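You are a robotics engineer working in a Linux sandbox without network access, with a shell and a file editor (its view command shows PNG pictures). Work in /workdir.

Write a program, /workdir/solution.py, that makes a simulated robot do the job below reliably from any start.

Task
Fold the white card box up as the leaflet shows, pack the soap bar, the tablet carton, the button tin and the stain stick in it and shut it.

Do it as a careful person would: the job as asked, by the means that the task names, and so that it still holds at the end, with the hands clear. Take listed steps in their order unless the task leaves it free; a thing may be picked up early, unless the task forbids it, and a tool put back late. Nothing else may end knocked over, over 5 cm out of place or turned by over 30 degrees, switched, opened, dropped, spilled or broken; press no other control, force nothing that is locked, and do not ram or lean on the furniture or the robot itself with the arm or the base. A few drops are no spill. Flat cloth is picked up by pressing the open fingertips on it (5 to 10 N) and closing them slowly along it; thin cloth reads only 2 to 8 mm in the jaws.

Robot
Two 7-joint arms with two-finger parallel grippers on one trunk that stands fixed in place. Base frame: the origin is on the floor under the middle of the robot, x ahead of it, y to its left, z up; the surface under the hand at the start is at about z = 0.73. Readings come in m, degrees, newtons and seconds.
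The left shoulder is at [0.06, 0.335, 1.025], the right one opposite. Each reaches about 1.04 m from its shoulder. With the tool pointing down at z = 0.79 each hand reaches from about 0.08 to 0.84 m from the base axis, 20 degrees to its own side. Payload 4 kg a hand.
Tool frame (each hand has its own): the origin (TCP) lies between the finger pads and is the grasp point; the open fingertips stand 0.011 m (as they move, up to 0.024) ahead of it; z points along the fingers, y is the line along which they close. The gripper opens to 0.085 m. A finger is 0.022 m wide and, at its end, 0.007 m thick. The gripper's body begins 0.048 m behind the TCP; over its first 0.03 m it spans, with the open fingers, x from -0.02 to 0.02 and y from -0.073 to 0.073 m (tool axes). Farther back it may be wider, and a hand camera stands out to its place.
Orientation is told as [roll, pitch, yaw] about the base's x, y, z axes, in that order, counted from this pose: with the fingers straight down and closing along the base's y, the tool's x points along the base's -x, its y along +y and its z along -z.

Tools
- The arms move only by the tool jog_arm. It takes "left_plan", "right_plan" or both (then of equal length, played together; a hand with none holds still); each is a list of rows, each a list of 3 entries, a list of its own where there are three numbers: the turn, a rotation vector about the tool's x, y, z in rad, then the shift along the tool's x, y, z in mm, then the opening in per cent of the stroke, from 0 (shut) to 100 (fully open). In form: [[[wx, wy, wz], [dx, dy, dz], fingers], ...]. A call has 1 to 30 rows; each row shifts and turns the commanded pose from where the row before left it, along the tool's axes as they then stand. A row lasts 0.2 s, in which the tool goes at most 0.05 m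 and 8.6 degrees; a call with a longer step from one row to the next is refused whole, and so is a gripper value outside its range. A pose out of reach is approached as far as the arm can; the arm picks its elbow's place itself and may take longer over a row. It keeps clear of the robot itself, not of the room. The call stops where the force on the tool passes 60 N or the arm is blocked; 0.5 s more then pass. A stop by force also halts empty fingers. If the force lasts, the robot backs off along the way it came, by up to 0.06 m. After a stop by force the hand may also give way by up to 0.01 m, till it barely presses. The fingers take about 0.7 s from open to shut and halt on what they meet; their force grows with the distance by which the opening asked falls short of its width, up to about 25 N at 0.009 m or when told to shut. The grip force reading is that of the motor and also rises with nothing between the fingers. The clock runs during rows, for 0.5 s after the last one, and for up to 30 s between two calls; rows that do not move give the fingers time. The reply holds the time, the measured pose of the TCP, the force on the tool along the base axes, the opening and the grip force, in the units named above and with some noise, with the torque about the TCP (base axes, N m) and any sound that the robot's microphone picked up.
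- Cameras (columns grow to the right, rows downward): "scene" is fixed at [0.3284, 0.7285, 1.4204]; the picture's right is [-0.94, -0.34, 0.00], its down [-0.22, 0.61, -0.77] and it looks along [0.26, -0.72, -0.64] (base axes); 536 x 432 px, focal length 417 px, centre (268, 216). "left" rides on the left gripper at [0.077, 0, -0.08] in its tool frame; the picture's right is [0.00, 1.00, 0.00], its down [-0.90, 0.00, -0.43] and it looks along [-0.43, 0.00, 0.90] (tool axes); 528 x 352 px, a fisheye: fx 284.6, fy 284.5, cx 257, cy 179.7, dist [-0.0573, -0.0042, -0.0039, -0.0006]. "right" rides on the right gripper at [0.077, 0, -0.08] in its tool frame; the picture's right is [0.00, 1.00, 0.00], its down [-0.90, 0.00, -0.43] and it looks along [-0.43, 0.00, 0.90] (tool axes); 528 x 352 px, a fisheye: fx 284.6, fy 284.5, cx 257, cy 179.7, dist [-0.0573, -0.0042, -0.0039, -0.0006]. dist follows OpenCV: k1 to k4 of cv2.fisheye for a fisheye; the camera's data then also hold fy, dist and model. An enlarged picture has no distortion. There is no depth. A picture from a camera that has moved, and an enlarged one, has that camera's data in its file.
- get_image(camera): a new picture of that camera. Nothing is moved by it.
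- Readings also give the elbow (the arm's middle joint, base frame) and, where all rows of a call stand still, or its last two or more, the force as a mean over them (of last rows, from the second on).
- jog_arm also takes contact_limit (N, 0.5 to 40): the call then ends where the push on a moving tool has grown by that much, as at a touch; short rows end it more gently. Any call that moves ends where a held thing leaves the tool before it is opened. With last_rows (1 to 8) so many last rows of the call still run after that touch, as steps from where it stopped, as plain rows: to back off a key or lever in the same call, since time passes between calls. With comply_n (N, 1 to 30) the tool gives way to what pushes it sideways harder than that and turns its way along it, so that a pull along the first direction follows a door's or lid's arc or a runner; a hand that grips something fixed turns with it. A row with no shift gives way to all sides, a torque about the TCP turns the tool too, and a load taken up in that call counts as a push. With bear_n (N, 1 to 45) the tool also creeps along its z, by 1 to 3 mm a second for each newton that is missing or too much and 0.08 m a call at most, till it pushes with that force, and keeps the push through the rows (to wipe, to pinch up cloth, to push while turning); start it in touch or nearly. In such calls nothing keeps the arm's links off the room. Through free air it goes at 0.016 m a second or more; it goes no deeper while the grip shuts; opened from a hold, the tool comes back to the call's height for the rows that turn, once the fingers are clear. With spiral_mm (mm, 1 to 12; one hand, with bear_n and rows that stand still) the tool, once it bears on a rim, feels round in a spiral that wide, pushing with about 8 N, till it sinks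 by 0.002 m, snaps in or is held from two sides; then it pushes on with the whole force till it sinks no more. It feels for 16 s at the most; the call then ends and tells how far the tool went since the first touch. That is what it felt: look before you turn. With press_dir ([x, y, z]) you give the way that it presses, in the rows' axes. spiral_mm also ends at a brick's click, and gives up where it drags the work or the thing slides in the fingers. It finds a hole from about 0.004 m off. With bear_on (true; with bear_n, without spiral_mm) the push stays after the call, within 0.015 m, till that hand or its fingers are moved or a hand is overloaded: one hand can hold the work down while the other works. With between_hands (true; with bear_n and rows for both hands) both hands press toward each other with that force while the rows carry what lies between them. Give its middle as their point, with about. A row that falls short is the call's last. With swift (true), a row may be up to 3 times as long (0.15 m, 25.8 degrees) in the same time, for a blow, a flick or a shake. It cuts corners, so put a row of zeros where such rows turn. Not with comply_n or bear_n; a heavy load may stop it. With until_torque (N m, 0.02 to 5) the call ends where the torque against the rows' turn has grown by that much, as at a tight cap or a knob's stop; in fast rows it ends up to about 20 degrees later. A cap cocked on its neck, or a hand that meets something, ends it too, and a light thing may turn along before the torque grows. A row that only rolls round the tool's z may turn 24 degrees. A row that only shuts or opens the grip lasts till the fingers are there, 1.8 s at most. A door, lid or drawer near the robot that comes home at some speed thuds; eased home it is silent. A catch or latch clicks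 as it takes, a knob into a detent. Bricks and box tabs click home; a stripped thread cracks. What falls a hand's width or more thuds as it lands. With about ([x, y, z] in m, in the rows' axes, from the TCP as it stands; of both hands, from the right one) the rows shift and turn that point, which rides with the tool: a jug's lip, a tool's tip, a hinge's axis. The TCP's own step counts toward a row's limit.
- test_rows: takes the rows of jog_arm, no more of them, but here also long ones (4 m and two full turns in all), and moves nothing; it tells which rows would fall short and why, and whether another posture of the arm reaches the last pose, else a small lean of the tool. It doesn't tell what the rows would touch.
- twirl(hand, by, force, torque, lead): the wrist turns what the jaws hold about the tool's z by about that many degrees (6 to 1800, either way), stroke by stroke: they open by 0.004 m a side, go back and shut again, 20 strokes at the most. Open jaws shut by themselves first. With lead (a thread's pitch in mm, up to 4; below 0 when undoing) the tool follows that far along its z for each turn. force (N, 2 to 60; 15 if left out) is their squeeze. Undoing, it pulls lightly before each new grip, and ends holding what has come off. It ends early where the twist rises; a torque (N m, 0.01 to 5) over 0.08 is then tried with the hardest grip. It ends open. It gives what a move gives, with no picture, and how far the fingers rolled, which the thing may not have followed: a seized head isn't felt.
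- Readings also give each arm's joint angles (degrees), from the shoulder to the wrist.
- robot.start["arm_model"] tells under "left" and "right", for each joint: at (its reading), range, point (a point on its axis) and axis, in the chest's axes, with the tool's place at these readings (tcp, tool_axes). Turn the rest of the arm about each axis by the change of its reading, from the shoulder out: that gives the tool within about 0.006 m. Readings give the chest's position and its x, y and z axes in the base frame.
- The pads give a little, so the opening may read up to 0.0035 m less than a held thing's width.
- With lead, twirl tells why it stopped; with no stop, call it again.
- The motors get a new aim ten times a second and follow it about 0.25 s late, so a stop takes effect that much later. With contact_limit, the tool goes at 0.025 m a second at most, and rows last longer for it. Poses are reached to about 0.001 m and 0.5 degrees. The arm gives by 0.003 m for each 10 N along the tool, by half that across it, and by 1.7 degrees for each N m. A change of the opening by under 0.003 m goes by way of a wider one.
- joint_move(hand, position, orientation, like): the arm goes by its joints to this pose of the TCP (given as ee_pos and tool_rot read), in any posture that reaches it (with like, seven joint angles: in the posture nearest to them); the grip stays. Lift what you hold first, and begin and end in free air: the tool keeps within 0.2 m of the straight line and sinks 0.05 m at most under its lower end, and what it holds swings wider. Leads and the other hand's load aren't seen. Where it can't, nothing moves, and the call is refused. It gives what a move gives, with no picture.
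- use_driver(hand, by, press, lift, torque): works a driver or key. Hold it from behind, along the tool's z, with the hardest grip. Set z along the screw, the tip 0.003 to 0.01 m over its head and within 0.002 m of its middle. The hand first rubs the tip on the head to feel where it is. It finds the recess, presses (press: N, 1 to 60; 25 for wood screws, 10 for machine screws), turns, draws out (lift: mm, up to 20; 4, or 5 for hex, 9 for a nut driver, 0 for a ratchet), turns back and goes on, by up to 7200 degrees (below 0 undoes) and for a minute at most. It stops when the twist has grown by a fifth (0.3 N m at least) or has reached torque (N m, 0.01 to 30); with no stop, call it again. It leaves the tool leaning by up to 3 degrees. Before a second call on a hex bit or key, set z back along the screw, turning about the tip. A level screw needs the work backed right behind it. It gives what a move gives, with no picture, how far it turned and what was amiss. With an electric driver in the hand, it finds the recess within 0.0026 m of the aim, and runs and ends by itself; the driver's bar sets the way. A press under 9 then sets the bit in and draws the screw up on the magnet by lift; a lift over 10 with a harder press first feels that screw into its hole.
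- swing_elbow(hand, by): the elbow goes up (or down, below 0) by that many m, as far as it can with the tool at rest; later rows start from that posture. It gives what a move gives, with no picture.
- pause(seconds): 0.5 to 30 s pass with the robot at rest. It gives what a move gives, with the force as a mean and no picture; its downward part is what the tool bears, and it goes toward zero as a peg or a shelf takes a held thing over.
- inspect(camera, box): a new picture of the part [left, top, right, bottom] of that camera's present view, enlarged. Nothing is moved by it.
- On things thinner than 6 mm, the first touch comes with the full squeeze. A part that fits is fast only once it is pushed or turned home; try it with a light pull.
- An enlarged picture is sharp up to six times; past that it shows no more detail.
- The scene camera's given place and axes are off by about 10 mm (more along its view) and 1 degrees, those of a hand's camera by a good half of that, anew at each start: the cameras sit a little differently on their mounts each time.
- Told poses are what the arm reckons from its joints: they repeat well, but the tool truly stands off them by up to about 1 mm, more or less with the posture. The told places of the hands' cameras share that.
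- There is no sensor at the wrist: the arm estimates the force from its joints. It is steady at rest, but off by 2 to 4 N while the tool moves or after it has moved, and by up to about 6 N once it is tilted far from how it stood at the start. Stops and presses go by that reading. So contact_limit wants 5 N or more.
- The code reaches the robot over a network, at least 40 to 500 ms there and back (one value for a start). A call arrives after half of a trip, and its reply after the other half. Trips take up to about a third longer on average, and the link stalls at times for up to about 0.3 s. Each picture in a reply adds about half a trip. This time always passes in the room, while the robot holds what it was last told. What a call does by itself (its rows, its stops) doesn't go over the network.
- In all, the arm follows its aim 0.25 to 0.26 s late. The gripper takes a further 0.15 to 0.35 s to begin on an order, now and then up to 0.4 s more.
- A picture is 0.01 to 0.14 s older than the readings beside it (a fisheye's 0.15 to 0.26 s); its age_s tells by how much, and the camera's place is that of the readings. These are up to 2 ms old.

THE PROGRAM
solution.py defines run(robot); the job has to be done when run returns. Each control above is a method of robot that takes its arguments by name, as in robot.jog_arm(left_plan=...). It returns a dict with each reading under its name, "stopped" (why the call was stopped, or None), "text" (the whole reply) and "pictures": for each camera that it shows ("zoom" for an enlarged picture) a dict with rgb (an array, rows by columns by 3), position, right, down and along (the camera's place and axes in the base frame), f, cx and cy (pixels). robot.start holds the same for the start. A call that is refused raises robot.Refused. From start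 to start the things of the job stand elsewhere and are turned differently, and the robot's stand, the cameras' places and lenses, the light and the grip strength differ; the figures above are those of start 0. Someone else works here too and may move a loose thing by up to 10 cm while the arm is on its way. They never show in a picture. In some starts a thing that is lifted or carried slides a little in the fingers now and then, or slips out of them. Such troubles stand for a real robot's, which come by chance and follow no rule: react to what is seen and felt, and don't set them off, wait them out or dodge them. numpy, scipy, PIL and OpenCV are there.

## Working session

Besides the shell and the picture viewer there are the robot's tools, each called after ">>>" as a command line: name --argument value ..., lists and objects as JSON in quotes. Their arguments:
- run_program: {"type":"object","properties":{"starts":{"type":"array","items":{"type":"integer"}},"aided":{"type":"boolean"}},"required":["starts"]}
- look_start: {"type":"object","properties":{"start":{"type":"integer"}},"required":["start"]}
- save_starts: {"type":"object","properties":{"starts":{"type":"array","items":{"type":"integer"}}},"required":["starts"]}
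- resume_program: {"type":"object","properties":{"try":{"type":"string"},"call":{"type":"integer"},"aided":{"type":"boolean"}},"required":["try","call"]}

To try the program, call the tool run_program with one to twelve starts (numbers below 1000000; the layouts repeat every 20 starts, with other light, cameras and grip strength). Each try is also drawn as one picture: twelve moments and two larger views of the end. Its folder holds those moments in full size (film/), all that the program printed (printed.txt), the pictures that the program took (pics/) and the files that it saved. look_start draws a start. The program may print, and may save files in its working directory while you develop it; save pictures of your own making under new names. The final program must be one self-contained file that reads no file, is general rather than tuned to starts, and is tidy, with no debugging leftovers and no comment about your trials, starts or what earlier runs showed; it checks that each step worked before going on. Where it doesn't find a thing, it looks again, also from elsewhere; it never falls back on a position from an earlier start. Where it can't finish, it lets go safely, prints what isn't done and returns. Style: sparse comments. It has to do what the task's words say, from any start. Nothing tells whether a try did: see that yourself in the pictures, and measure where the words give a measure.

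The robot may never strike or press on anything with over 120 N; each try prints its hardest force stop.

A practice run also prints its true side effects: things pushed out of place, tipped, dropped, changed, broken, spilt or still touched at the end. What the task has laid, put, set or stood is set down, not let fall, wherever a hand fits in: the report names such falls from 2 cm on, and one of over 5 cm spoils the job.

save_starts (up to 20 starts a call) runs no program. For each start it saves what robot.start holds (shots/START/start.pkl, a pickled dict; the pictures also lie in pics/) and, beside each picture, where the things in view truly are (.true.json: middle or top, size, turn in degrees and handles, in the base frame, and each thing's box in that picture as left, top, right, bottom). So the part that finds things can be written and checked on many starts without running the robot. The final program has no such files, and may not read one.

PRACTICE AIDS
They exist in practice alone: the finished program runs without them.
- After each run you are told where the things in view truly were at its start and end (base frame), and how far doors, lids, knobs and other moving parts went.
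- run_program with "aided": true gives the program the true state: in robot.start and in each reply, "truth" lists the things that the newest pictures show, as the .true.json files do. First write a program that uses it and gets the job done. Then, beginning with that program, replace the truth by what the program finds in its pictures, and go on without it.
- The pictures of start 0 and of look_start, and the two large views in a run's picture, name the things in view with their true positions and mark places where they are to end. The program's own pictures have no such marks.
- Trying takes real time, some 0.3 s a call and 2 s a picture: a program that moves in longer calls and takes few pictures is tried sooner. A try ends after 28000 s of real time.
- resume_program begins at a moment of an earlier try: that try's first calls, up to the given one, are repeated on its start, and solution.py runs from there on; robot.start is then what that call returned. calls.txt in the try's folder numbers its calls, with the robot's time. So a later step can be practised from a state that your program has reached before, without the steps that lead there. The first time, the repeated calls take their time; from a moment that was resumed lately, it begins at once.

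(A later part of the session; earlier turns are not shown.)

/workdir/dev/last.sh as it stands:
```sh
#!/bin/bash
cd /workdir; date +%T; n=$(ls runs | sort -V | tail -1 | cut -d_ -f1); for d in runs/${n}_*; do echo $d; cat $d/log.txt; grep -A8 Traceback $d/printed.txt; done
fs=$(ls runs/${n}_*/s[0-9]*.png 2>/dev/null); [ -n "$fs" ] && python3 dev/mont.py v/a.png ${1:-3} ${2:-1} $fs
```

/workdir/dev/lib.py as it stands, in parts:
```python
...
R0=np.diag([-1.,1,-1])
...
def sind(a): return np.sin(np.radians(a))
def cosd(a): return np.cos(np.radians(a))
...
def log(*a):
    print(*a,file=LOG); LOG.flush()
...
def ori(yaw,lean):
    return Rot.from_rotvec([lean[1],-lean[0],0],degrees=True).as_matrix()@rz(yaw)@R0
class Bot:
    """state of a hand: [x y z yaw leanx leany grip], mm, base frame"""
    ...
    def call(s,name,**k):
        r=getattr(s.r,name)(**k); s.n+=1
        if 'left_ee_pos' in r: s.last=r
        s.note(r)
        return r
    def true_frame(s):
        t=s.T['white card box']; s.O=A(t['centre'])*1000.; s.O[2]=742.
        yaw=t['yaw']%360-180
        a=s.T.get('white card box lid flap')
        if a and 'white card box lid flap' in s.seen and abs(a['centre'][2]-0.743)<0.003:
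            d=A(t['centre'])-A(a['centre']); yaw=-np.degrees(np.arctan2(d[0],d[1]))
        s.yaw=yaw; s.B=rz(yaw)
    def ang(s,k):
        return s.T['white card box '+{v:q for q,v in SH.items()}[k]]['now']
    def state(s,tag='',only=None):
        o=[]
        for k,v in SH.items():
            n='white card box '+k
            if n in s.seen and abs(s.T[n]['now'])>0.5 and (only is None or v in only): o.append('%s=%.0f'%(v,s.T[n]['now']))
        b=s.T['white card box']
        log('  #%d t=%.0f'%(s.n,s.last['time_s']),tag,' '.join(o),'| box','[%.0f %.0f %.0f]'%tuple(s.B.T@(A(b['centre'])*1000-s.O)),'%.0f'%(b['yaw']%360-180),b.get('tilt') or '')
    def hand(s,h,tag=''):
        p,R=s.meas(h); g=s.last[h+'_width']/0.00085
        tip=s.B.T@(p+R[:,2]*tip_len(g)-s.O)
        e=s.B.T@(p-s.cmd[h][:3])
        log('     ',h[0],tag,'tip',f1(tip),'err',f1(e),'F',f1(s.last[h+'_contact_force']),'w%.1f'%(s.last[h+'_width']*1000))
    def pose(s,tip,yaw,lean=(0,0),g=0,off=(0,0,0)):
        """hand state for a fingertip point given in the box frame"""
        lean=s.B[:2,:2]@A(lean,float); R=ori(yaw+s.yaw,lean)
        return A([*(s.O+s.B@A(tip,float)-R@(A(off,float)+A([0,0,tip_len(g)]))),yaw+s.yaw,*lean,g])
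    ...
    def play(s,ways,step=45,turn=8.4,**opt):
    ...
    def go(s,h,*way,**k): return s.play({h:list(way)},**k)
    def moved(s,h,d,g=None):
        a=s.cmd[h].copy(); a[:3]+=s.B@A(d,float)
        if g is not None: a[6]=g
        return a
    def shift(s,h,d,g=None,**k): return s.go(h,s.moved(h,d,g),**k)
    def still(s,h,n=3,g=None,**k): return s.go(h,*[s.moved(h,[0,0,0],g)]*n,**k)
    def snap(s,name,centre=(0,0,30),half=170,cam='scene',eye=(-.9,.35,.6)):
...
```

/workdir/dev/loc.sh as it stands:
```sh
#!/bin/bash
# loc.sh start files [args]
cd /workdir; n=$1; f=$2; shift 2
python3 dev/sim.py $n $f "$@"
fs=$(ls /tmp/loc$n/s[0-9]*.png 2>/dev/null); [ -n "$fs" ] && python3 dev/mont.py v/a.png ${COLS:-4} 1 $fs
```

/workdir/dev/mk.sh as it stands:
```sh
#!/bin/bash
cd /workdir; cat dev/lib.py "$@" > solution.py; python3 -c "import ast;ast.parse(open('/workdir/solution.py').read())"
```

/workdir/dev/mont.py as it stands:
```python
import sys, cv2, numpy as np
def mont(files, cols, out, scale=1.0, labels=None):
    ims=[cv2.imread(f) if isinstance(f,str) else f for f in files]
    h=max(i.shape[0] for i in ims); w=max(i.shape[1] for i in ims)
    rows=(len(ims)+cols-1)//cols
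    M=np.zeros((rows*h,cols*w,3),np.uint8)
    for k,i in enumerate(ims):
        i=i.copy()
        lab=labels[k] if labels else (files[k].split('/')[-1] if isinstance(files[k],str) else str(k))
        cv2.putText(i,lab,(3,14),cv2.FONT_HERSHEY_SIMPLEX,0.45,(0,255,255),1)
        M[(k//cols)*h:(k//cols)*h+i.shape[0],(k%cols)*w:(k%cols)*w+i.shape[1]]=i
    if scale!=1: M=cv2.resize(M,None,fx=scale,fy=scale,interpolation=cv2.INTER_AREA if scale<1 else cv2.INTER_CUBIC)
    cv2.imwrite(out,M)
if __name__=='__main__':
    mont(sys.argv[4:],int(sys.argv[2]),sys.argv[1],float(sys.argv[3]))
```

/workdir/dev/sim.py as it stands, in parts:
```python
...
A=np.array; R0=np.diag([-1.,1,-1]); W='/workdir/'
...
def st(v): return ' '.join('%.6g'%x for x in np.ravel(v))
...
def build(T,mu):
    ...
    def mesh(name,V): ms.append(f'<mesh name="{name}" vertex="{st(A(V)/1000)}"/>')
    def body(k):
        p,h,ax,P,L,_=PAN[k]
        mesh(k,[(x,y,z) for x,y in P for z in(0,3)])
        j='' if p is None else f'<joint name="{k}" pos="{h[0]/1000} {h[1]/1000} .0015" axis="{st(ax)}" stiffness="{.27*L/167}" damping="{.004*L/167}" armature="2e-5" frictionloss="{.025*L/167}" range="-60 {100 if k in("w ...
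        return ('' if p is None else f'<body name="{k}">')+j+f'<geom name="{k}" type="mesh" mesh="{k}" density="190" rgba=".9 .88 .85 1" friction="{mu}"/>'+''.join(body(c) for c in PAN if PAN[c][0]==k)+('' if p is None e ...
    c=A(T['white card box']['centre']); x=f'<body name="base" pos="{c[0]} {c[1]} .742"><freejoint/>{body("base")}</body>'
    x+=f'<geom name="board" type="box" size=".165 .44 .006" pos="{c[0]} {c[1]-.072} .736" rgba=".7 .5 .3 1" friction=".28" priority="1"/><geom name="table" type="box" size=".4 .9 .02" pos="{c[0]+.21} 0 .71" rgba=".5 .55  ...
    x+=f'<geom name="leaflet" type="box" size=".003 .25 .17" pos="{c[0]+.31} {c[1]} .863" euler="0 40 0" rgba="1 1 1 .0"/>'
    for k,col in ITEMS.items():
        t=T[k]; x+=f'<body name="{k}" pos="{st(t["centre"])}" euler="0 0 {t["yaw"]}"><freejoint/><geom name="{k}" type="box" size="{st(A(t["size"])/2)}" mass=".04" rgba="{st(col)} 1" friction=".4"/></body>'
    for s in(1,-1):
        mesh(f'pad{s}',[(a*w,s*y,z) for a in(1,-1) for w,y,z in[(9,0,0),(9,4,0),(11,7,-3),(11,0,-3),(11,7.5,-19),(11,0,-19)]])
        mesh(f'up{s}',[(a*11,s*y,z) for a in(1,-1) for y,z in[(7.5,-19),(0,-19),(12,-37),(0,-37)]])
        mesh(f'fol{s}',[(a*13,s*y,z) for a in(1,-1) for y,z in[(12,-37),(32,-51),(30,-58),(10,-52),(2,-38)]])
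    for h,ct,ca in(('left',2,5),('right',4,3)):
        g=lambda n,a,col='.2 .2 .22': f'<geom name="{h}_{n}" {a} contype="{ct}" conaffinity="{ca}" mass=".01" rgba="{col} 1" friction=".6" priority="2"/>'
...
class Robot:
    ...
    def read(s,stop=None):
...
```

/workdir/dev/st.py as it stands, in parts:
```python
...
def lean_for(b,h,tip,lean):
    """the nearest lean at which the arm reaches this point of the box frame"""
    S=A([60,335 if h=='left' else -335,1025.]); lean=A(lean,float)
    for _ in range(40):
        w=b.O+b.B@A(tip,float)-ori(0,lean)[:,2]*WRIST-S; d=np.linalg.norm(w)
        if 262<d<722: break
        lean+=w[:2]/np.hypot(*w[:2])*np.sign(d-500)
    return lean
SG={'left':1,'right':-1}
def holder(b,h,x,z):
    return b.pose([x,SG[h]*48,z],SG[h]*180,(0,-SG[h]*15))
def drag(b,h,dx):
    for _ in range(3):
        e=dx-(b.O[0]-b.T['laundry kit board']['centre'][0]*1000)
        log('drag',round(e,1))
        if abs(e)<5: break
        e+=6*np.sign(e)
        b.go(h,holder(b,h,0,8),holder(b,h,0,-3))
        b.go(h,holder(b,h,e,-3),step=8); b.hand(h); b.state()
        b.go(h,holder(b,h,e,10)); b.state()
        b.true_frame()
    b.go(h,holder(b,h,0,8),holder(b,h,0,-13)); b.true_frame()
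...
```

```bash
cd /workdir; dev/last.sh 7 0.45 | cut -c1-130 | sed -e '/start19/,$ {/^      [lr]  tip/d}'
```

```text
13:14:16
runs/012_start1
  #0 t=0 start  | box [0 0 1] 0 
drag -22.0
      l  tip [-22.5 47.9 3.5] err [5.1 -0.0 6.4] F [2.6 -0.1 8.9] w0.0
  #3 t=8   | box [-14 0 1] 1 
  #4 t=10   | box [-15 0 1] 2 
drag -7.0
      l  tip [-7.0 47.5 3.7] err [5.7 -0.4 6.6] F [3.5 1.3 10.3] w0.0
  #6 t=12   | box [-4 0 1] 2 
  #7 t=13   | box [-6 0 1] 2 
drag -1.0
lean [12.0 5.0]
  #11 t=19 lifted sN=26 | box [4 -1 1] 3 
      r  tip [-150.3 -47.2 19.9] err [-3.7 -2.2 -2.0] F [-7.8 -4.3 -2.7] w0.0
  #12 t=22 over sN=134 | box [10 -1 1] 4 
      r  tip [-74.6 -43.5 23.7] err [0.5 1.3 4.2] F [-3.8 0.0 4.5] w0.0
  #13 t=24 dwell 1.5 sN=134 | box [10 -1 1] 4 
  #14 t=26 eased sN=74 | box [10 -1 1] 4 
  #15 t=27 side sN=74 | box [10 -1 1] 4 
drag 35.0
      r  tip [40.0 -46.3 3.0] err [-1.0 1.5 5.9] F [-8.5 -0.9 8.1] w0.0
  #18 t=37  sN=73 | box [28 3 1] 5 
  #19 t=38  sN=73 | box [28 3 1] 5 
drag 7.0
      r  tip [12.1 -46.4 3.2] err [-0.9 1.5 6.1] F [-6.3 -1.6 6.0] w0.0
  #21 t=40  sN=73 | box [9 1 1] 5 
  #22 t=41  sN=73 | box [9 1 1] 5 
drag -2.0
lean [4.7 -7.7]
  #26 t=48 lifted sN=73 sF=35 | box [-1 2 1] 5 
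      l  tip [150.6 47.5 25.2] err [3.8 2.3 0.1] F [4.7 1.5 -1.1] w0.0
  #27 t=51 over sN=73 sF=136 efF=-2 ebF=-2 | box [-1 2 1] 6 
      l  tip [80.0 44.7 29.8] err [4.4 -0.3 7.1] F [3.1 1.6 7.0] w0.0
  #28 t=56 dwell 4 sN=73 sF=137 efF=-5 ebF=-5 | box [-1 2 1] 6 
  #29 t=57 eased sN=73 sF=79 efF=-1 ebF=-1 | box [-1 2 1] 6 
  #30 t=58 side sN=73 sF=79 efF=-1 ebF=-1 | box [-1 2 1] 6 
  #31 t=58 sides sN=73 sF=79 efF=-1 ebF=-1 | box [0 0 1] 6 
  #34 t=68 over sN=73 sF=77 efF=140 ebF=-1 | box [1 -0 1] 6 
      l  tip [64.3 58.1 24.2] err [0.6 -1.0 0.2] F [-1.0 2.0 1.6] w0.0
  #35 t=71 dwell 1.5 sN=73 sF=77 efF=139 ebF=-1 | box [1 -0 1] 6 
  #36 t=72 ear sN=73 sF=76 efF=77 ebF=-1 | box [1 -0 1] 6 
  #39 t=79 over sN=72 sF=76 efN=142 ebF=-1 | box [1 -0 1] 6 
      l  tip [-63.8 57.7 24.1] err [-0.1 -1.5 0.1] F [0.2 1.2 0.1] w0.0
  #40 t=83 dwell 4 sN=72 sF=76 efN=141 ebF=-1 | box [1 -0 1] 6 
  #41 t=85 ear sN=71 sF=76 efN=81 ebF=-1 | box [1 -0 1] 6 
  #47 t=96 over sN=71 sF=92 efN=81 efF=77 ebF=107 | box [3 10 1] 8 
      r  tip [70.3 -70.3 44.2] err [6.2 -11.1 20.1] F [-4.7 -13.9 23.3] w0.0
  #48 t=99 dwell 2 sN=71 sF=92 efN=81 efF=77 ebF=108 | box [3 11 1] 8 
  #49 t=100 ear sN=71 sF=79 efN=81 efF=77 ebF=60 | box [3 11 1] 8 
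  #52 t=107 over sN=74 sF=79 efN=81 efF=77 ebN=135 | box [3 11 1] 8 
      r  tip [-62.8 -59.3 25.0] err [0.8 -0.2 1.0] F [-1.1 -0.4 -0.8] w0.0
  #53 t=110 dwell 2 sN=73 sF=79 efN=81 efF=77 ebN=134 | box [4 11 1] 8 
  #54 t=112 ear sN=72 sF=79 efN=81 efF=77 ebN=75 | box [4 11 1] 8 
  #56 t=113 ears sN=72 sF=79 efN=81 efF=77 ebN=75 | box [0 0 1] 8 
      r  tip [-96.3 -29.5 23.6] err [0.7 0.4 1.7] F [-1.4 -1.9 0.1] w2.8
  #61 t=123 lifted sN=87 efN=81 ebN=75 ebF=59 bw=5 | box [2 5 21] 8 9
[0.603, 0.243, 0.789]
  #63 t=125 lift sN=87 efN=81 efF=77 ebN=75 ebF=59 bw=5 | box [2 4 20] 8 9
  #64 t=126 down sN=88 efN=82 efF=77 ebN=75 ebF=59 fw=27 wt=10 iw=8 bw=2 | box [2 3 4] 7 2
  #65 t=129 up sN=89 efN=96 efF=94 ebN=75 ebF=59 fw=91 wt=18 iw=12 | box [4 -1 1] 7 
      l  tip [-44.2 83.1 75.4] err [0.7 1.5 0.9] F [0.0 6.6 2.5] w0.0
  #66 t=129 up sN=89 efN=98 efF=94 ebN=75 ebF=59 fw=91 wt=19 iw=12 | box [4 -1 1] 7 
  #67 t=132 rest sN=89 efN=86 ebN=75 ebF=59 fw=44 wt=6 iw=1 | box [3 -0 1] 7 
  #69 t=140 flat sN=89 sF=74 efN=89 efF=86 ebN=75 fw=79 wt=34 iw=15 | box [3 1 1] 7 
      l  tip [4.1 75.3 52.7] err [-1.0 -4.5 3.6] F [-2.1 -0.9 7.0] w72.0
  #70 t=140 over sN=89 sF=74 efN=89 efF=86 ebN=75 fw=78 wt=34 iw=15 | box [3 1 1] 7 
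  #71 t=141 caught sN=89 sF=74 efN=89 efF=87 ebN=75 fw=81 wt=38 iw=14 | box [3 1 1] 7 
  #72 t=142 in sN=89 sF=74 efN=89 efF=85 ebN=75 fw=76 wt=45 iw=14 | box [3 1 1] 7 
      l  tip [4.1 72.3 47.8] err [-1.0 -2.8 10.0] F [-6.4 1.8 17.4] w73.2
  #73 t=143 in sN=89 sF=74 efN=88 efF=82 ebN=75 fw=67 wt=55 iw=14 | box [3 1 1] 7 
      l  tip [4.2 79.8 44.8] err [-0.9 0.6 13.3] F [-10.4 7.4 25.1] w73.6
  #74 t=144 in sN=89 sF=74 efN=87 efF=78 ebN=75 fw=59 wt=64 iw=14 | box [3 1 1] 7 
      l  tip [4.3 86.6 41.0] err [-0.8 3.9 11.3] F [-10.3 10.5 21.4] w73.6
  #76 t=151 pinched sN=89 sF=74 efN=87 efF=77 ebN=75 fw=56 wt=67 iw=13 | box [4 -2 1] 7 
      l  tip [5.4 87.2 39.9] err [0.3 3.9 10.4] F [-9.3 11.0 20.6] w73.6
  #77 t=151 pinched sN=89 sF=74 efN=87 efF=77 ebN=75 fw=56 wt=67 iw=13 | box [4 -2 1] 7 
  #79 t=154 free sN=89 sF=74 efN=86 efF=77 ebN=75 fw=50 wt=74 iw=13 | box [5 -4 1] 6 
  #80 t=154 free sN=89 sF=74 efN=86 efF=77 ebN=75 fw=50 wt=74 iw=13 | box [5 -4 1] 6 
runs/012_start19
  #0 t=0 start  | box [0 0 1] 0 
drag -23.0
  #3 t=8   | box [-15 0 1] 1 
  #4 t=9   | box [-20 0 1] 1 
drag -3.0
lean [12.0 5.0]
  #8 t=17 lifted sN=32 | box [1 -0 1] 1 
  #9 t=20 over sN=140 efN=-9 ebN=-9 | box [1 -0 1] 1 
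  #10 t=23 dwell 3 sN=142 efN=-17 ebN=-17 | box [1 -0 1] 1 
  #11 t=25 eased sN=82 efN=-4 ebN=-4 | box [1 -0 1] 1 
  #12 t=26 side sN=81 efN=-4 ebN=-4 | box [1 -0 1] 1 
drag 42.0
  #15 t=36  sN=81 ebN=-4 | box [35 4 1] 1 
  #16 t=38  sN=81 ebN=-4 | box [36 3 1] 1 
drag 6.0
  #18 t=40  sN=81 efN=-4 ebN=-4 | box [7 2 1] 1 
  #19 t=41  sN=81 efN=-4 ebN=-4 | box [8 2 1] 1 
drag -2.0
lean [-6.0 -5.0]
  #23 t=48 lifted sN=81 sF=37 ebN=-4 | box [0 2 1] 1 
  #24 t=50 over sN=81 sF=138 efF=-5 ebN=-4 ebF=-5 | box [0 2 1] 1 
  #25 t=59 dwell 8 sN=81 sF=140 efF=-11 ebN=-4 ebF=-11 | box [0 2 1] 2 
  #26 t=61 eased sN=81 sF=83 ebN=-4 | box [0 2 1] 2 
  #27 t=62 side sN=81 sF=83 efN=-4 ebN=-4 | box [0 2 1] 2 
  #28 t=62 sides sN=81 sF=83 efN=-4 ebN=-4 | box [0 0 1] 2 
  #31 t=72 over sN=81 sF=81 efF=140 ebN=-4 | box [1 1 1] 2 
  #32 t=76 dwell 3 sN=81 sF=81 efF=140 ebN=-4 | box [1 1 1] 2 
  #33 t=78 ear sN=81 sF=79 efF=80 ebN=-4 | box [1 1 1] 2 
  #36 t=84 over sN=79 sF=79 efN=144 ebN=-4 | box [1 1 1] 2 
  #37 t=93 dwell 8 sN=79 sF=79 efN=144 ebN=-4 | box [1 1 1] 2 
  #38 t=95 ear sN=78 sF=79 efN=85 ebN=-4 | box [1 1 1] 2 
  #44 t=106 over sN=78 sF=78 efN=85 efF=80 ebF=140 | box [0 0 1] 2 
  #45 t=109 dwell 2 sN=78 sF=78 efN=85 efF=80 ebF=141 | box [1 -0 1] 2 
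  #46 t=111 ear sN=78 sF=78 efN=85 efF=80 ebF=80 | box [1 -0 1] 2 
  #49 t=117 over sN=80 sF=78 efN=85 efF=80 ebN=143 | box [1 -0 1] 2 
  #50 t=120 dwell 2 sN=79 sF=78 efN=85 efF=80 ebN=143 | box [1 -0 1] 2 
  #51 t=122 ear sN=78 sF=78 efN=85 efF=80 ebN=80 | box [1 -0 1] 2 
  #53 t=123 ears sN=78 sF=78 efN=85 efF=80 ebN=80 | box [0 0 1] 2 
  #58 t=133 lifted sN=89 efN=85 ebN=80 ebF=80 bw=4 | box [-1 3 22] 2 9
[0.418, 0.373, 0.791]
  #60 t=135 lift sN=89 efN=85 efF=80 ebN=80 ebF=80 bw=5 | box [-1 2 22] 2 9
  #61 t=137 down sN=90 efN=85 efF=80 ebN=80 ebF=80 fw=29 wt=8 iw=7 | box [0 1 2] 2 
  #62 t=140 up sN=90 efN=101 efF=93 ebN=80 ebF=80 fw=91 wt=16 iw=11 | box [1 -1 2] 1 
  #63 t=140 up sN=90 efN=102 efF=93 ebN=80 ebF=80 fw=91 wt=16 iw=11 | box [1 -1 1] 1 
  #64 t=142 rest sN=90 efN=87 ebN=80 ebF=80 fw=45 wt=3 iw=1 | box [1 -1 1] 1 
  #66 t=150 flat sN=90 sF=77 efN=89 efF=84 ebN=80 fw=72 wt=32 iw=22 | box [1 -1 1] 1 
  #67 t=150 over sN=90 sF=77 efN=89 efF=84 ebN=80 fw=72 wt=32 iw=22 | box [1 -1 1] 1 
  #68 t=152 caught sN=90 sF=77 efN=89 efF=86 ebN=80 fw=78 wt=31 iw=21 | box [1 -1 1] 1 
  #69 t=154 in sN=90 sF=77 efN=88 efF=84 ebN=80 fw=71 wt=37 iw=30 | box [1 -1 1] 1 
  #70 t=155 in sN=90 sF=77 efN=88 efF=82 ebN=80 fw=63 wt=37 iw=41 | box [1 -1 1] 1 
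  #71 t=156 in sN=90 sF=77 efN=88 efF=80 ebN=80 fw=57 wt=38 iw=47 | box [1 -1 1] 1 
  #73 t=163 pinched sN=90 sF=77 efN=88 efF=80 ebN=80 fw=56 wt=37 iw=48 | box [1 -1 1] 1 
  #74 t=163 pinched sN=90 sF=77 efN=88 efF=80 ebN=80 fw=56 wt=37 iw=48 | box [1 -1 1] 1 
  #76 t=166 free sN=90 sF=77 efN=87 efF=80 ebN=80 fw=53 wt=38 iw=51 | box [1 -2 1] 1 
  #77 t=166 free sN=90 sF=77 efN=87 efF=80 ebN=80 fw=53 wt=38 iw=51 | box [1 -2 1] 1 
```

```bash
cd /workdir; python3 dev/mont.py v/a.png 4 0.7 runs/012_start1/s*_{up,over,pinched,free}.png runs/012_start19/s*_{up,over,pinched,free}.png; grep -A1 -E 'flat|in s|pinched' runs/012_start19/log.txt | grep tip
```

```text
      l  tip [4.4 80.0 53.0] err [-0.7 -0.1 6.0] F [-4.5 2.8 15.8] w64.8
      l  tip [4.6 75.8 45.3] err [-0.6 0.7 7.5] F [-3.1 4.0 18.0] w73.2
      l  tip [4.9 82.8 40.7] err [-0.2 3.6 9.4] F [-4.1 9.0 22.2] w73.2
      l  tip [4.8 87.4 37.6] err [-0.4 4.7 8.0] F [-3.1 9.9 20.8] w73.5
      l  tip [4.9 87.5 37.1] err [-0.3 4.3 7.7] F [-3.2 10.4 19.7] w73.5
```

View /workdir/v/a.png

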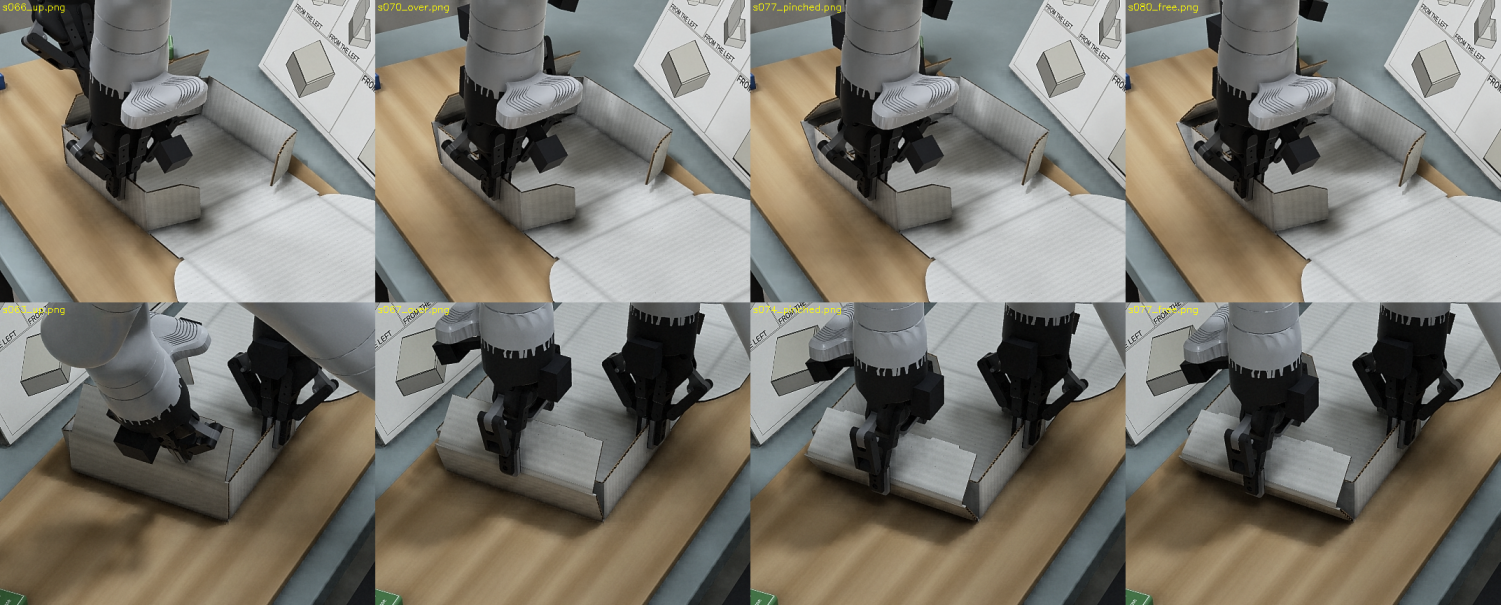

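```bash
cd /workdir; python3 - <<'E'
s=open('dev/st.py').read()
a=s.index("def drag")
s=s[:a]+'''def off_centre(b): return b.O[0]-b.T['laundry kit board']['centre'][0]*1000
def drag(b,h,dx):
    for _ in range(3):
        e=dx-off_centre(b)
        log('drag',round(e,1))
        if abs(e)<5: break
        b.go(h,holder(b,h,0,8),holder(b,h,0,-3))
        b.go(h,holder(b,h,e*1.45,-3),holder(b,h,e*1.45,10),step=8)
        b.true_frame()
def press(b,h,z=-16):
    b.go(h,holder(b,h,0,10)); b.go(h,holder(b,h,0,z),step=12); b.true_frame()
def side(b,s,reps,top=148):
    h='left' if s>0 else 'right'; y=s*35
    t=lean_for(b,h,[s*165,y,-9],(12 if s<0 else -6,-10*s)); yaw=-180 if s<0 else 0
    def P(a,r,dx=0,dz=0):
        return b.pose([s*(96.5+r*cosd(a)+1.5*sind(a)+dx),y,1.5+r*sind(a)-1.5*cosd(a)+dz],yaw,t,0,(11,0,0))
    b.go(h,P(0,54,8,75)); b.go(h,P(0,54,8,10),P(0,54,7,-6),step=30)
    b.go(h,*[P(a,54,dx,-6) for a,dx in((0,-4),(10,-6),(20,-6),(35,-5))],step=6); b.state('lifted',['sN','sF'])
    b.go(h,P(60,38),step=12)
    for i in range(reps):
        b.go(h,*[P(a,38) for a in(90,110,130,top,top,top)],step=16); b.state('over',['sN','sF','efN','efF'])
        b.go(h,P(110,42),P(75,44,4),step=25); b.state('eased',['sN','sF'])
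    b.go(h,P(75,50,4,45),step=25)
    b.true_frame()
def ear(b,s,e,reps=1,top=146):
    h='left' if e>0 else 'right'; yaw=270 if e>0 else -270; r=40
    t=lean_for(b,h,[s*125,e*125,70],(0,-e*6))
    def P(a,z=24,gap=0):
        n=A([-s*cosd(a),-e*sind(a)]); u=A([-s*sind(a),e*cosd(a)])
        p=A([s*100,e*83.5])+u*r-n*(1.5+gap+9*abs(n[0])+11*abs(n[1]))
        return b.pose([*p,z],yaw,t)
    b.go(h,P(0,80,22)); b.go(h,P(0,24,22),step=30)
    k=('ef' if e>0 else 'eb')+('F' if s>0 else 'N')
    b.go(h,*[P(a) for a in(0,25,50,75)],step=16)
    for i in range(reps):
        b.go(h,*[P(a) for a in(100,125,top,top,top)],step=16); b.state('over',[k])
        if i<reps-1: b.go(h,P(115))
    b.go(h,P(110),P(72,24,8),P(72,80,8),step=30); b.state('ear')
def wall(b,z,g,dx=0): return b.pose([-98+dx,-40,z],-270,(0,12),g)
def take_wall(b):
    b.go('right',wall(b,90,45)); b.go('right',wall(b,25,45),wall(b,24,0,1)); b.still('right',1)
def tray(b):
    b.play({'left':[holder(b,'left',0,80)],'right':[b.pose([-190,-60,120],-180,(12,5))]})
    drag(b,'left',-24); press(b,'left'); side(b,-1,3)
    b.go('left',holder(b,'left',0,90)); take_wall(b); b.true_frame()
    a=b.cmd['right'].copy(); a[0]+=24-off_centre(b); a[3]=-270
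    b.play({'right':[a],'left':[b.pose([150,60,130],90,(0,-5)),b.pose([190,60,130],0,(0,-5))]},step=12); b.still('right',1,45)
    b.shift('right',[0,0,65]); b.state('moved'); b.true_frame(); log(off_centre(b))
    b.go('right',holder(b,'right',0,90)); press(b,'right'); side(b,1,2)
    b.play({'right':[holder(b,'right',0,90),b.pose([60,-125,90],-270,(0,6))],'left':[b.moved('left',[0,20,10]),b.pose([90,70,110],90,(0,-10)),holder(b,'left',0,100)]})
    b.true_frame(); press(b,'left',-5)
    ear(b,1,-1,1); ear(b,-1,-1,3)
    b.go('left',holder(b,'left',0,100),b.pose([60,125,90],270,(0,-6))); b.true_frame()
    take_wall(b); b.go('right',wall(b,21,0,1.5)); b.true_frame()
    ear(b,1,1,2); ear(b,-1,1,2)
    b.snap('ears')
def chain(b):
    def P(y,z,gap=0,t=0,x=5): return b.pose([x,y,z],180,(0,-t),gap/.85,(0,gap/2+7.5,0))
    def E(a,t,x,d=22): return P(86.5+112*cosd(a)-d*sind(t),1.5+112*sind(a)-d*cosd(t),0,t,x)
    low=b.cmd['right'].copy(); up=b.moved('right',[0,-4,17]); up[5]+=9
    b.play({'right':[up],'left':[b.moved('left',[0,60,10]),P(235,110,0,28,-45)]}); b.state('lifted')
    b.go('left',P(222,22,0,28,-45),P(184,16,0,28,-45),step=30)
    b.play({'left':[E(24,28,-45),E(30,26,-45),E(36,24,-45)],'right':[(up+low)/2,low,low-[0,0,3,0,0,0,0]]}); b.state('down')
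    b.go('left',E(50,18,-35),E(62,10,-20),step=14)
    b.go('left',P(118,78,52),step=8); b.state('opened')
    b.go('left',P(84,80,52),P(56,73,52),P(45,58,52),P(46,44,52),step=10); b.state('flat'); b.hand('left'); b.snap('over')
    b.go('left',P(47.5,40,36)); b.state('caught')
    for y,z in((61,29),(69,22),(76,20)):
        b.go('left',P(y-7.5,z,89-y),step=6); b.state('in'); b.hand('left')
    b.go('left',b.pose([5,83,20],180,(0,0),0)); b.still('left',2); b.state('pinched'); b.hand('left'); b.snap('pinched')
    b.go('left',b.pose([5,83,20],180,(0,0),40)); b.still('left',2); b.state('free'); b.snap('free')
def run(robot):
    b=Bot(robot); b.true_frame(); b.state('start')
    tray(b); chain(b)
'''
open('dev/st.py','w').write(s)
s=open('dev/sim.py').read()
s=s.replace('size=".003 .25 .17" pos="{c[0]+.31} {c[1]} .863"','size=".003 .25 .17" pos="{c[0]+.33} {c[1]} .863"').replace(".66*q-9",".62*q-7")
open('dev/sim.py','w').write(s)
E
(dev/loc.sh 19 dev/lib.py,dev/st.py 2>&1 | cut -c1-220 | grep -E -A1 'WARN|Error|line') & dev/loc.sh 1 dev/lib.py,dev/st.py 2>&1 | cut -c1-220 | grep -E -A1 'WARN|Error|line|free|opened' | sed 's/^/A/'; wait; dev/mk.sh dev/st.py
```

```text
A   !! None ['WARN REACH-left[4]']
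A  #25 t=39 moved sN=78 | box [48 -2 0] -0 
A--
A   !! None ['WARN REACH-left[4]']
A  #31 t=48 lifted sN=78 sF=36 | box [-1 -0 0] 0 
A--
A  #78 t=115 opened sN=90 sF=78 efN=87 efF=77 ebN=80 ebF=79 fw=47 wt=28 iw=22 | box [2 -2 0] 0 
A  #79 t=118 flat sN=90 sF=88 efN=90 efF=90 ebN=80 ebF=79 fw=86 wt=64 iw=53 | box [1 -2 0] 0 
A--
A  #87 t=124 free sN=90 sF=90 efN=90 efF=90 ebN=80 ebF=79 fw=90 wt=90 iw=90 | box [1 0 0] 1 
A  #87 t=124 free sN=90 sF=90 efN=90 efF=90 ebN=80 ebF=79 fw=90 wt=90 iw=90 | box [1 0 0] 1 
A
```

```bash
cd /workdir; python3 - <<'E'
s=open('dev/st.py').read()
s=s.replace("b.pose([150,60,130],90,(0,-5)),b.pose([190,60,130],0,(0,-5))","b.pose([120,60,130],90,(5,-10)),b.pose([170,60,110],0,(10,-10))").replace("[s*165,y,-9]","[s*170,y,50]")
s=s[:s.index("    b.go('left',b.pose([5,83,20],180,(0,0),40))")]+'''
def turn(axis,at,deg):
    M=np.eye(4); M[:3,:3]=Rot.from_rotvec(A(axis)*deg,degrees=True).as_matrix(); M[:3,3]=A(at)-M[:3,:3]@at
    return M
def lid_frame(bw,lid): return turn((-1,0,0),(0,-86.5,1.5),bw)@turn((-1,0,0),(0,-139.5,1.5),lid)
def tool(tip,z,x):
    M=np.eye(4); M[:3,0]=x; M[:3,1]=np.cross(z,x); M[:3,2]=z; M[:3,3]=tip
    return M
def state_of(b,M,g,yaw0,back=0):
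    R=b.B@M[:3,:3]; z=R[:,2]; lean=z[:2]/max(1e-9,np.hypot(*z[:2]))*np.degrees(np.arccos(min(1,-z[2])))
    x=(ori(0,lean)@R0).T@R[:,0]; yaw=np.degrees(np.arctan2(-x[1],-x[0]))
    return A([*(b.O+b.B@M[:3,3]-z*(24+back)),yaw0+(yaw-yaw0+180)%360-180,*lean,g])
def wrist_dist(h,st): return np.linalg.norm(st[:3]-ori(0,st[4:6])[:,2]*309-[60,335*SG[h],1025])
def lid(b,TAU=25,TOP=145):
    b.true_frame()
    grip=tool((5,83,20),(0,0,-1),(1,0,0))
    box=lambda yaw,tilt: turn((0,0,1),(5,83,0),yaw)@turn((-1,0,0),(0,88,0),tilt)
    L=lambda yaw,tilt: state_of(b,box(yaw,tilt)@grip,0,180)
    def W(s,yaw,tilt,bw,li,a,g,back=0):
        M=box(yaw,tilt)@lid_frame(bw,li)@turn((0,-s,0),(92*s,0,1.5),a)@tool((s*114,-264,1.5),(-s*sind(TAU),cosd(TAU),0),(s*cosd(TAU),sind(TAU),0))
        return state_of(b,M,g,-90-s*(90-a),back)
    def pick_yaw(s):
        for y in(0,-8,8,-16,16,-24,24,-32,32):
            if all(275<wrist_dist('right',W(s,y,t,bw,0,a,0,k))<715 for t,bw,a,k in((0,52,0,55),(0,52,0,0),(0,52,90,0),(0,52,TOP,0))+(((35,-5,0,55),(0,90,0,0)) if s<0 else())): return y
    b.still('right',1,45); b.shift('right',[0,0,70])
    y=pick_yaw(-1); log('yaw',y)
    a=W(-1,y,35,-5,-3,0,100,55)
    b.play({'right':[b.moved('right',[-20,-170,120]),a+[0,0,60,0,0,0,0],a]})
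    b.go('left',L(y,4),L(y,20),L(y,35),step=15,turn=6); b.state('tilted'); b.snap('tilt',(0,-120,80),260)
    b.go('right',W(-1,y,35,-5,-3,0,100)); b.still('right',1,0); b.state('wing'); b.hand('right')
    us=np.linspace(0,1,13)[1:]
    b.play({'left':[L(y,35*max(0,1-1.6*u)) for u in us],'right':[W(-1,y,35*max(0,1-1.6*u),-5+95*u,0,0,0) for u in us]}); b.call('pause',seconds=2); b.state('back wall up'); b.hand('right'); b.hand('left'); b.snap('bw',(0,-80,100),220)
    b.go('right',*[W(-1,y,0,q,0,0,0) for q in(80,70,60,52)])
    for s in(-1,1):
        if s>0:
            y=pick_yaw(1); log('yaw',y); q=b.ang('bw'),b.ang('lid')
            b.play({'left':[L(y,0)],'right':[b.moved('right',[0,-30,60]),W(1,y,0,*q,0,100,110)]},turn=7)
            b.go('right',W(1,y,0,*q,0,100)); b.go('right',W(1,y,0,*q,0,0),W(1,y,0,52,0,0,0)); b.state('wing')
        b.go('right',*[W(s,y,0,52,0,a,0) for a in np.linspace(0,TOP,19)[1:]]); b.call('pause',seconds=3); b.state('over'); b.hand('right'); b.snap('wing',(0,-150,100),220)
        b.go('right',*[W(s,y,0,52,0,a,0) for a in np.linspace(TOP,84,9)[1:]]); b.still('right',1,25)
        b.go('right',W(s,y,0,52,0,84,25,70)); b.state('free')
    def F(bw,a,g,back=0):
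        return state_of(b,lid_frame(bw,0)@turn((-1,0,0),(0,-302.5,1.5),a)@tool((0,-319,1.5),(0,1,0),(1,0,0)),g,-180,back)
    q=b.ang('bw')+b.ang('lid')*.8
    b.play({'left':[L(0,0)],'right':[b.moved('right',[0,-30,40]),F(q,0,100,70)]},turn=7)
    b.go('right',F(q,0,100)); b.still('right',1,0); b.state('flap')
    b.go('right',*[F(q+(12-q)*u,130*u,0) for u in np.linspace(0,1,17)[1:]]); b.call('pause',seconds=3); b.state('over'); b.hand('right'); b.snap('flap',(0,-150,100),220)
    b.go('right',*[F(12+25*u,130-55*u,0) for u in np.linspace(0,1,9)[1:]]); b.still('right',1,30)
    b.go('right',F(37,75,30,70)); b.state('free'); b.snap('ready',(0,-100,100),220)
def run(robot):
    b=Bot(robot); b.true_frame(); b.state('start')
    tray(b); chain(b)
    if b.ang('iw')>80: lid(b)
'''
open('dev/st.py','w').write(s)
E
(dev/loc.sh 19 dev/lib.py,dev/st.py 2>&1 | cut -c1-220 | grep -E -A1 'WARN|Error|line'| cut -c1-80) & dev/loc.sh 1 dev/lib.py,dev/st.py 2>&1 | cut -c1-220 | sed -n '/ pinched /,$p;/WARN/p' | sed 's/sN=90.*iw=90//' | uniq | sed 's/^/A/'; wait; dev/mk.sh dev/st.py; python3 dev/mont.py v/a.png 3 1 $(ls /tmp/loc1/s*.png | tail -6)
```

```text
A  #85 t=122 pinched  | box [1 0 0] 1 
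A      l  tip [4.5 83.1 21.6] err [-0.5 0.1 1.8] F [-0.8 0.2 3.1] w9.9
A  #85 t=122 pinched  | box [1 0 0] 1 
Ayaw 0
A  #90 t=136 tilted  bw=-7 lid=-5 | box [1 15 49] 1 35
A  #90 t=136 tilt  bw=-7 lid=-5 | box [1 15 49] 1 35
A  #92 t=138 wing  bw=-4 lid=-4 | box [1 15 49] 1 35
A      r  tip [-114.1 -211.0 184.2] err [-0.0 -0.0 -0.1] F [-0.0 -0.1 -0.2] w2.9
A  #94 t=143 back wall up  bw=67 lid=29 wN=1 | box [-0 2 1] 0 1
A      r  tip [-114.3 -89.4 178.5] err [-0.2 -2.4 -0.6] F [-0.3 -4.1 -1.0] w4.7
A      l  tip [5.2 85.4 21.5] err [0.2 2.4 1.5] F [0.3 4.2 2.5] w9.9
A  #94 t=143 bw  bw=67 lid=29 wN=1 | box [-0 2 1] 0 1
A   !! None ['WARN flap~right_fol1 right_cou1~flap']
A  #98 t=154 over  bw=34 lid=21 wN=141 flap=-27 | box [-2 2 4] -0 2
A      r  tip [-74.2 -188.8 149.5] err [-0.6 -2.5 0.6] F [-0.9 -4.3 0.9] w2.8
A  #98 t=154 wing  bw=34 lid=21 wN=141 flap=-27 | box [-2 2 4] -0 2
A   !! None ['WARN flap~right_fol1 right_cou1~flap']
A  #101 t=159 free  bw=29 lid=32 wN=81 | box [1 -0 0] 1 
Ayaw -24
A  #104 t=167 wing  bw=41 lid=12 wN=81 | box [-31 10 2] -22 
A   !! None ['WARN right_cou-1~flap']
A   !! None ['WARN flap~right_fol-1 right_cou-1~flap']
A  #107 t=176 over  bw=33 lid=21 wN=81 wF=139 flap=-33 | box [-30 10 5] -22 3
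A      r  tip [-42.1 -194.0 149.7] err [-0.2 -3.0 0.8] F [-0.2 -5.1 1.4] w3.8
A  #107 t=176 wing  bw=33 lid=21 wN=81 wF=139 flap=-33 | box [-30 10 5] -22 3
A   !! None ['WARN flap~right_fol-1 right_cou-1~flap']
A  #110 t=181 free  bw=29 lid=32 wN=81 wF=79 flap=-3 | box [-32 9 1] -23 
A  #113 t=186 flap  bw=30 lid=33 wN=81 wF=79 flap=-8 | box [1 0 1] 1 
A  #115 t=191 over  lid=15 wN=81 wF=79 flap=127 | box [1 -2 0] 1 
A      r  tip [0.1 -282.0 57.1] err [0.1 2.5 0.7] F [0.1 4.3 1.2] w2.9
A  #115 t=191 flap  lid=15 wN=81 wF=79 flap=127 | box [1 -2 0] 1 
A  #118 t=195 free  bw=14 lid=31 wN=81 wF=79 flap=72 | box [1 0 1] 1 
A  #118 t=195 ready  bw=14 lid=31 wN=81 wF=79 flap=72 | box [1 0 1] 1 
A
   !! None ['WARN flap~right_fol1 right_cou1~flap']
  #98 t=155 over sN=90 sF=90 efN=90 efF=90 ebN=86 ebF=86 fw=90 wt=90 iw=90 bw=35
--
   !! None ['WARN flap~right_fol1 right_cou1~flap']
  #101 t=160 free sN=90 sF=90 efN=90 efF=90 ebN=85 ebF=85 fw=90 wt=90 iw=90 bw=3
--
   !! None ['WARN flap~right_fol-1 right_cou-1~flap']
  #107 t=176 over sN=90 sF=90 efN=90 efF=90 ebN=86 ebF=86 fw=90 wt=90 iw=90 bw=3
--
   !! None ['WARN flap~right_fol-1 right_cou-1~flap']
  #110 t=182 free sN=90 sF=90 efN=90 efF=90 ebN=85 ebF=85 fw=90 wt=90 iw=90 bw=3
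```

View /workdir/v/a.png

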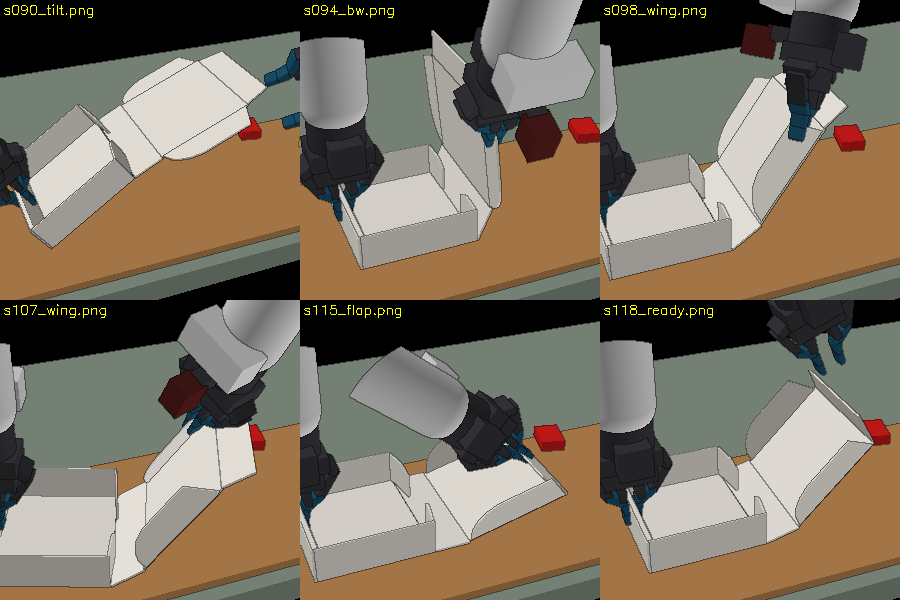

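>>> run_program --starts '[8,19]' --aided true

```text
start 8: the program ran to its end; ended at 152 s after 88 calls; force stops 0; side effects: kit box front is still touched; kit box right side is still touched; kit box inner is still touched; picture: runs/013_start8/film.png
truly, at the start (base frame, m): white card box middle [0.549, 0.092, 0.743], turned -180.0 degrees; soap bar middle [0.671, 0.344, 0.752], turned 125.0 degrees; white card box inside top [0.549, 0.09, 0.745], turned -180.0 degrees; tablet carton middle [0.483, 0.407, 0.752], turned 136.0 degrees; button tin middle [0.603, -0.387, 0.751], turned 148.0 degrees; stain stick middle [0.421, -0.303, 0.752], turned 146.0 degrees; white card box inner wall middle [0.549, 0.264, 0.743], turned to -0.0 degrees (shut 90.0, open 0.0); white card box wall top middle [0.549, 0.235, 0.743], turned to -0.0 degrees (shut 90.0, open 0.0); white card box front wall middle [0.549, 0.205, 0.743], turned to -0.0 degrees (shut 90.0, open 0.0); white card box right front ear middle [0.426, 0.204, 0.743], turned to -0.0 degrees (shut 90.0, open 0.0); white card box right lid wing middle [0.436, -0.133, 0.743], turned to 0.0 degrees (shut 90.0, open 0.0); white card box lid middle [0.549, -0.129, 0.743], turned to 0.0 degrees (shut 90.0, open 0.0); white card box right back ear middle [0.426, -0.021, 0.743], turned to 0.0 degrees (shut 90.0, open 0.0); white card box left front ear middle [0.672, 0.205, 0.743], turned to -0.0 degrees (shut 90.0, open 0.0); white card box lid flap middle [0.549, -0.233, 0.743], turned to 0.0 degrees (shut 90.0, open 0.0); white card box back wall middle [0.549, -0.021, 0.743], turned to -0.0 degrees (shut 90.0, open 0.0)
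truly, at the end (base frame, m): white card box middle [0.581, 0.086, 0.743], turned 180.0 degrees; soap bar middle [0.671, 0.344, 0.752], turned 125.0 degrees; white card box inside top [0.581, 0.084, 0.745], turned 180.0 degrees; tablet carton middle [0.483, 0.407, 0.752], turned 136.0 degrees; button tin middle [0.604, -0.387, 0.751], turned 148.0 degrees; stain stick middle [0.422, -0.303, 0.752], turned 146.0 degrees; white card box wall top middle [0.582, 0.182, 0.797], turned to 69.8 degrees (shut 90.0, open 0.0); white card box inner wall middle [0.582, 0.155, 0.807], turned to 15.2 degrees (shut 90.0, open 0.0); white card box front wall middle [0.582, 0.179, 0.769], turned to 76.5 degrees (shut 90.0, open 0.0); white card box right side middle [0.485, 0.086, 0.77], turned to 89.2 degrees (shut 90.0, open 0.0); white card box right back ear middle [0.513, -0.003, 0.77], turned to 77.5 degrees (shut 90.0, open 0.0); white card box right front ear middle [0.514, 0.17, 0.77], turned to 88.6 degrees (shut 90.0, open 0.0); white card box left front ear middle [0.655, 0.165, 0.776], turned to 97.3 degrees (shut 90.0, open 0.0); laundry kit board middle [0.55, 0.02, 0.736], turned -90.0 degrees; white card box back wall middle [0.581, -0.027, 0.743], turned to 0.0 degrees (shut 90.0, open 0.0); white card box left side middle [0.684, 0.086, 0.77], turned to 77.6 degrees (shut 90.0, open 0.0)
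truly, parts that move: white card box inner wall turns from 90 (shut) to 0 (open) degrees: -0 at the start, -0 to 15.2 on the way, 15.2 at the end; white card box wall top turns from 90 (shut) to 0 (open) degrees: -0 at the start, -0 to 69.8 on the way, 69.8 at the end; white card box front wall turns from 90 (shut) to 0 (open) degrees: -0 at the start, -0 to 89 on the way, 76.5 at the end; white card box right front ear turns from 90 (shut) to 0 (open) degrees: -0 at the start, -3.9 to 152.7 on the way, 88.6 at the end; white card box right lid wing turns from 90 (shut) to 0 (open) degrees: 0 at the start, 0 to 0 on the way, 0 at the end; white card box lid turns from 90 (shut) to 0 (open) degrees: 0 at the start, -0.2 to 0 on the way, -0 at the end; white card box right back ear turns from 90 (shut) to 0 (open) degrees: 0 at the start, -3.9 to 140.8 on the way, 77.5 at the end; white card box left front ear turns from 90 (shut) to 0 (open) degrees: -0 at the start, -5.5 to 139.1 on the way, 97.3 at the end

start 19: the program ran to its end; ended at 164 s after 86 calls; force stops 0; side effects: kit box front is still touched; kit box right side is still touched; kit box inner is still touched; picture: runs/013_start19/film.png
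truly, at the start (base frame, m): white card box middle [0.399, 0.192, 0.743], turned 180.0 degrees; soap bar middle [0.461, 0.524, 0.752], turned -83.0 degrees; white card box inside top [0.399, 0.19, 0.745], turned 180.0 degrees; tablet carton middle [0.294, 0.481, 0.752], turned -14.0 degrees; button tin middle [0.524, -0.221, 0.751], turned 117.0 degrees; stain stick middle [0.341, -0.272, 0.752], turned -170.0 degrees; white card box inner wall middle [0.399, 0.364, 0.743], turned to -0.0 degrees (shut 90.0, open 0.0); white card box lid middle [0.399, -0.03, 0.743], turned to 0.0 degrees (shut 90.0, open 0.0); white card box back wall middle [0.399, 0.078, 0.743], turned to -0.0 degrees (shut 90.0, open 0.0); white card box wall top middle [0.399, 0.335, 0.743], turned to -0.0 degrees (shut 90.0, open 0.0); white card box right lid wing middle [0.286, -0.033, 0.743], turned to 0.0 degrees (shut 90.0, open 0.0); white card box left front ear middle [0.522, 0.304, 0.743], turned to -0.0 degrees (shut 90.0, open 0.0); white card box right back ear middle [0.276, 0.079, 0.743], turned to 0.0 degrees (shut 90.0, open 0.0); laundry kit board middle [0.399, 0.12, 0.736], turned -90.0 degrees; white card box left lid wing middle [0.512, -0.033, 0.743], turned to 0.0 degrees (shut 90.0, open 0.0); white card box front wall middle [0.399, 0.305, 0.743], turned to -0.0 degrees (shut 90.0, open 0.0)
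truly, at the end (base frame, m): white card box middle [0.428, 0.191, 0.743], turned -180.0 degrees; soap bar middle [0.461, 0.524, 0.752], turned -84.0 degrees; white card box inside top [0.428, 0.189, 0.745], turned -180.0 degrees; tablet carton middle [0.294, 0.481, 0.752], turned -14.0 degrees; button tin middle [0.524, -0.221, 0.751], turned 117.0 degrees; stain stick middle [0.341, -0.272, 0.752], turned -170.0 degrees; white card box wall top middle [0.427, 0.288, 0.796], turned to 82.0 degrees (shut 90.0, open 0.0); white card box inner wall middle [0.427, 0.259, 0.802], turned to 11.8 degrees (shut 90.0, open 0.0); white card box front wall middle [0.427, 0.284, 0.769], turned to 75.1 degrees (shut 90.0, open 0.0); white card box right side middle [0.331, 0.191, 0.77], turned to 89.8 degrees (shut 90.0, open 0.0); white card box right back ear middle [0.36, 0.102, 0.77], turned to 79.2 degrees (shut 90.0, open 0.0); white card box right front ear middle [0.36, 0.275, 0.77], turned to 88.7 degrees (shut 90.0, open 0.0); white card box left front ear middle [0.498, 0.27, 0.773], turned to 98.0 degrees (shut 90.0, open 0.0); laundry kit board middle [0.399, 0.12, 0.736], turned -90.0 degrees; white card box back wall middle [0.428, 0.078, 0.743], turned to 0.1 degrees (shut 90.0, open 0.0); white card box left side middle [0.527, 0.191, 0.77], turned to 83.2 degrees (shut 90.0, open 0.0)
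truly, parts that move: white card box inner wall turns from 90 (shut) to 0 (open) degrees: -0 at the start, -0 to 14.8 on the way, 11.8 at the end; white card box lid turns from 90 (shut) to 0 (open) degrees: 0 at the start, -0.2 to 0 on the way, -0 at the end; white card box back wall turns from 90 (shut) to 0 (open) degrees: -0 at the start, -0 to 4.6 on the way, 0.1 at the end; white card box wall top turns from 90 (shut) to 0 (open) degrees: -0 at the start, -0 to 82 on the way, 82 at the end; white card box right lid wing turns from 90 (shut) to 0 (open) degrees: 0 at the start, 0 to 0 on the way, 0 at the end; white card box left front ear turns from 90 (shut) to 0 (open) degrees: -0 at the start, -7.8 to 137.6 on the way, 98 at the end; white card box right back ear turns from 90 (shut) to 0 (open) degrees: 0 at the start, -10.1 to 141 on the way, 79.2 at the end; white card box left lid wing turns from 90 (shut) to 0 (open) degrees: 0 at the start, 0 to 0.1 on the way, 0.1 at the end
```

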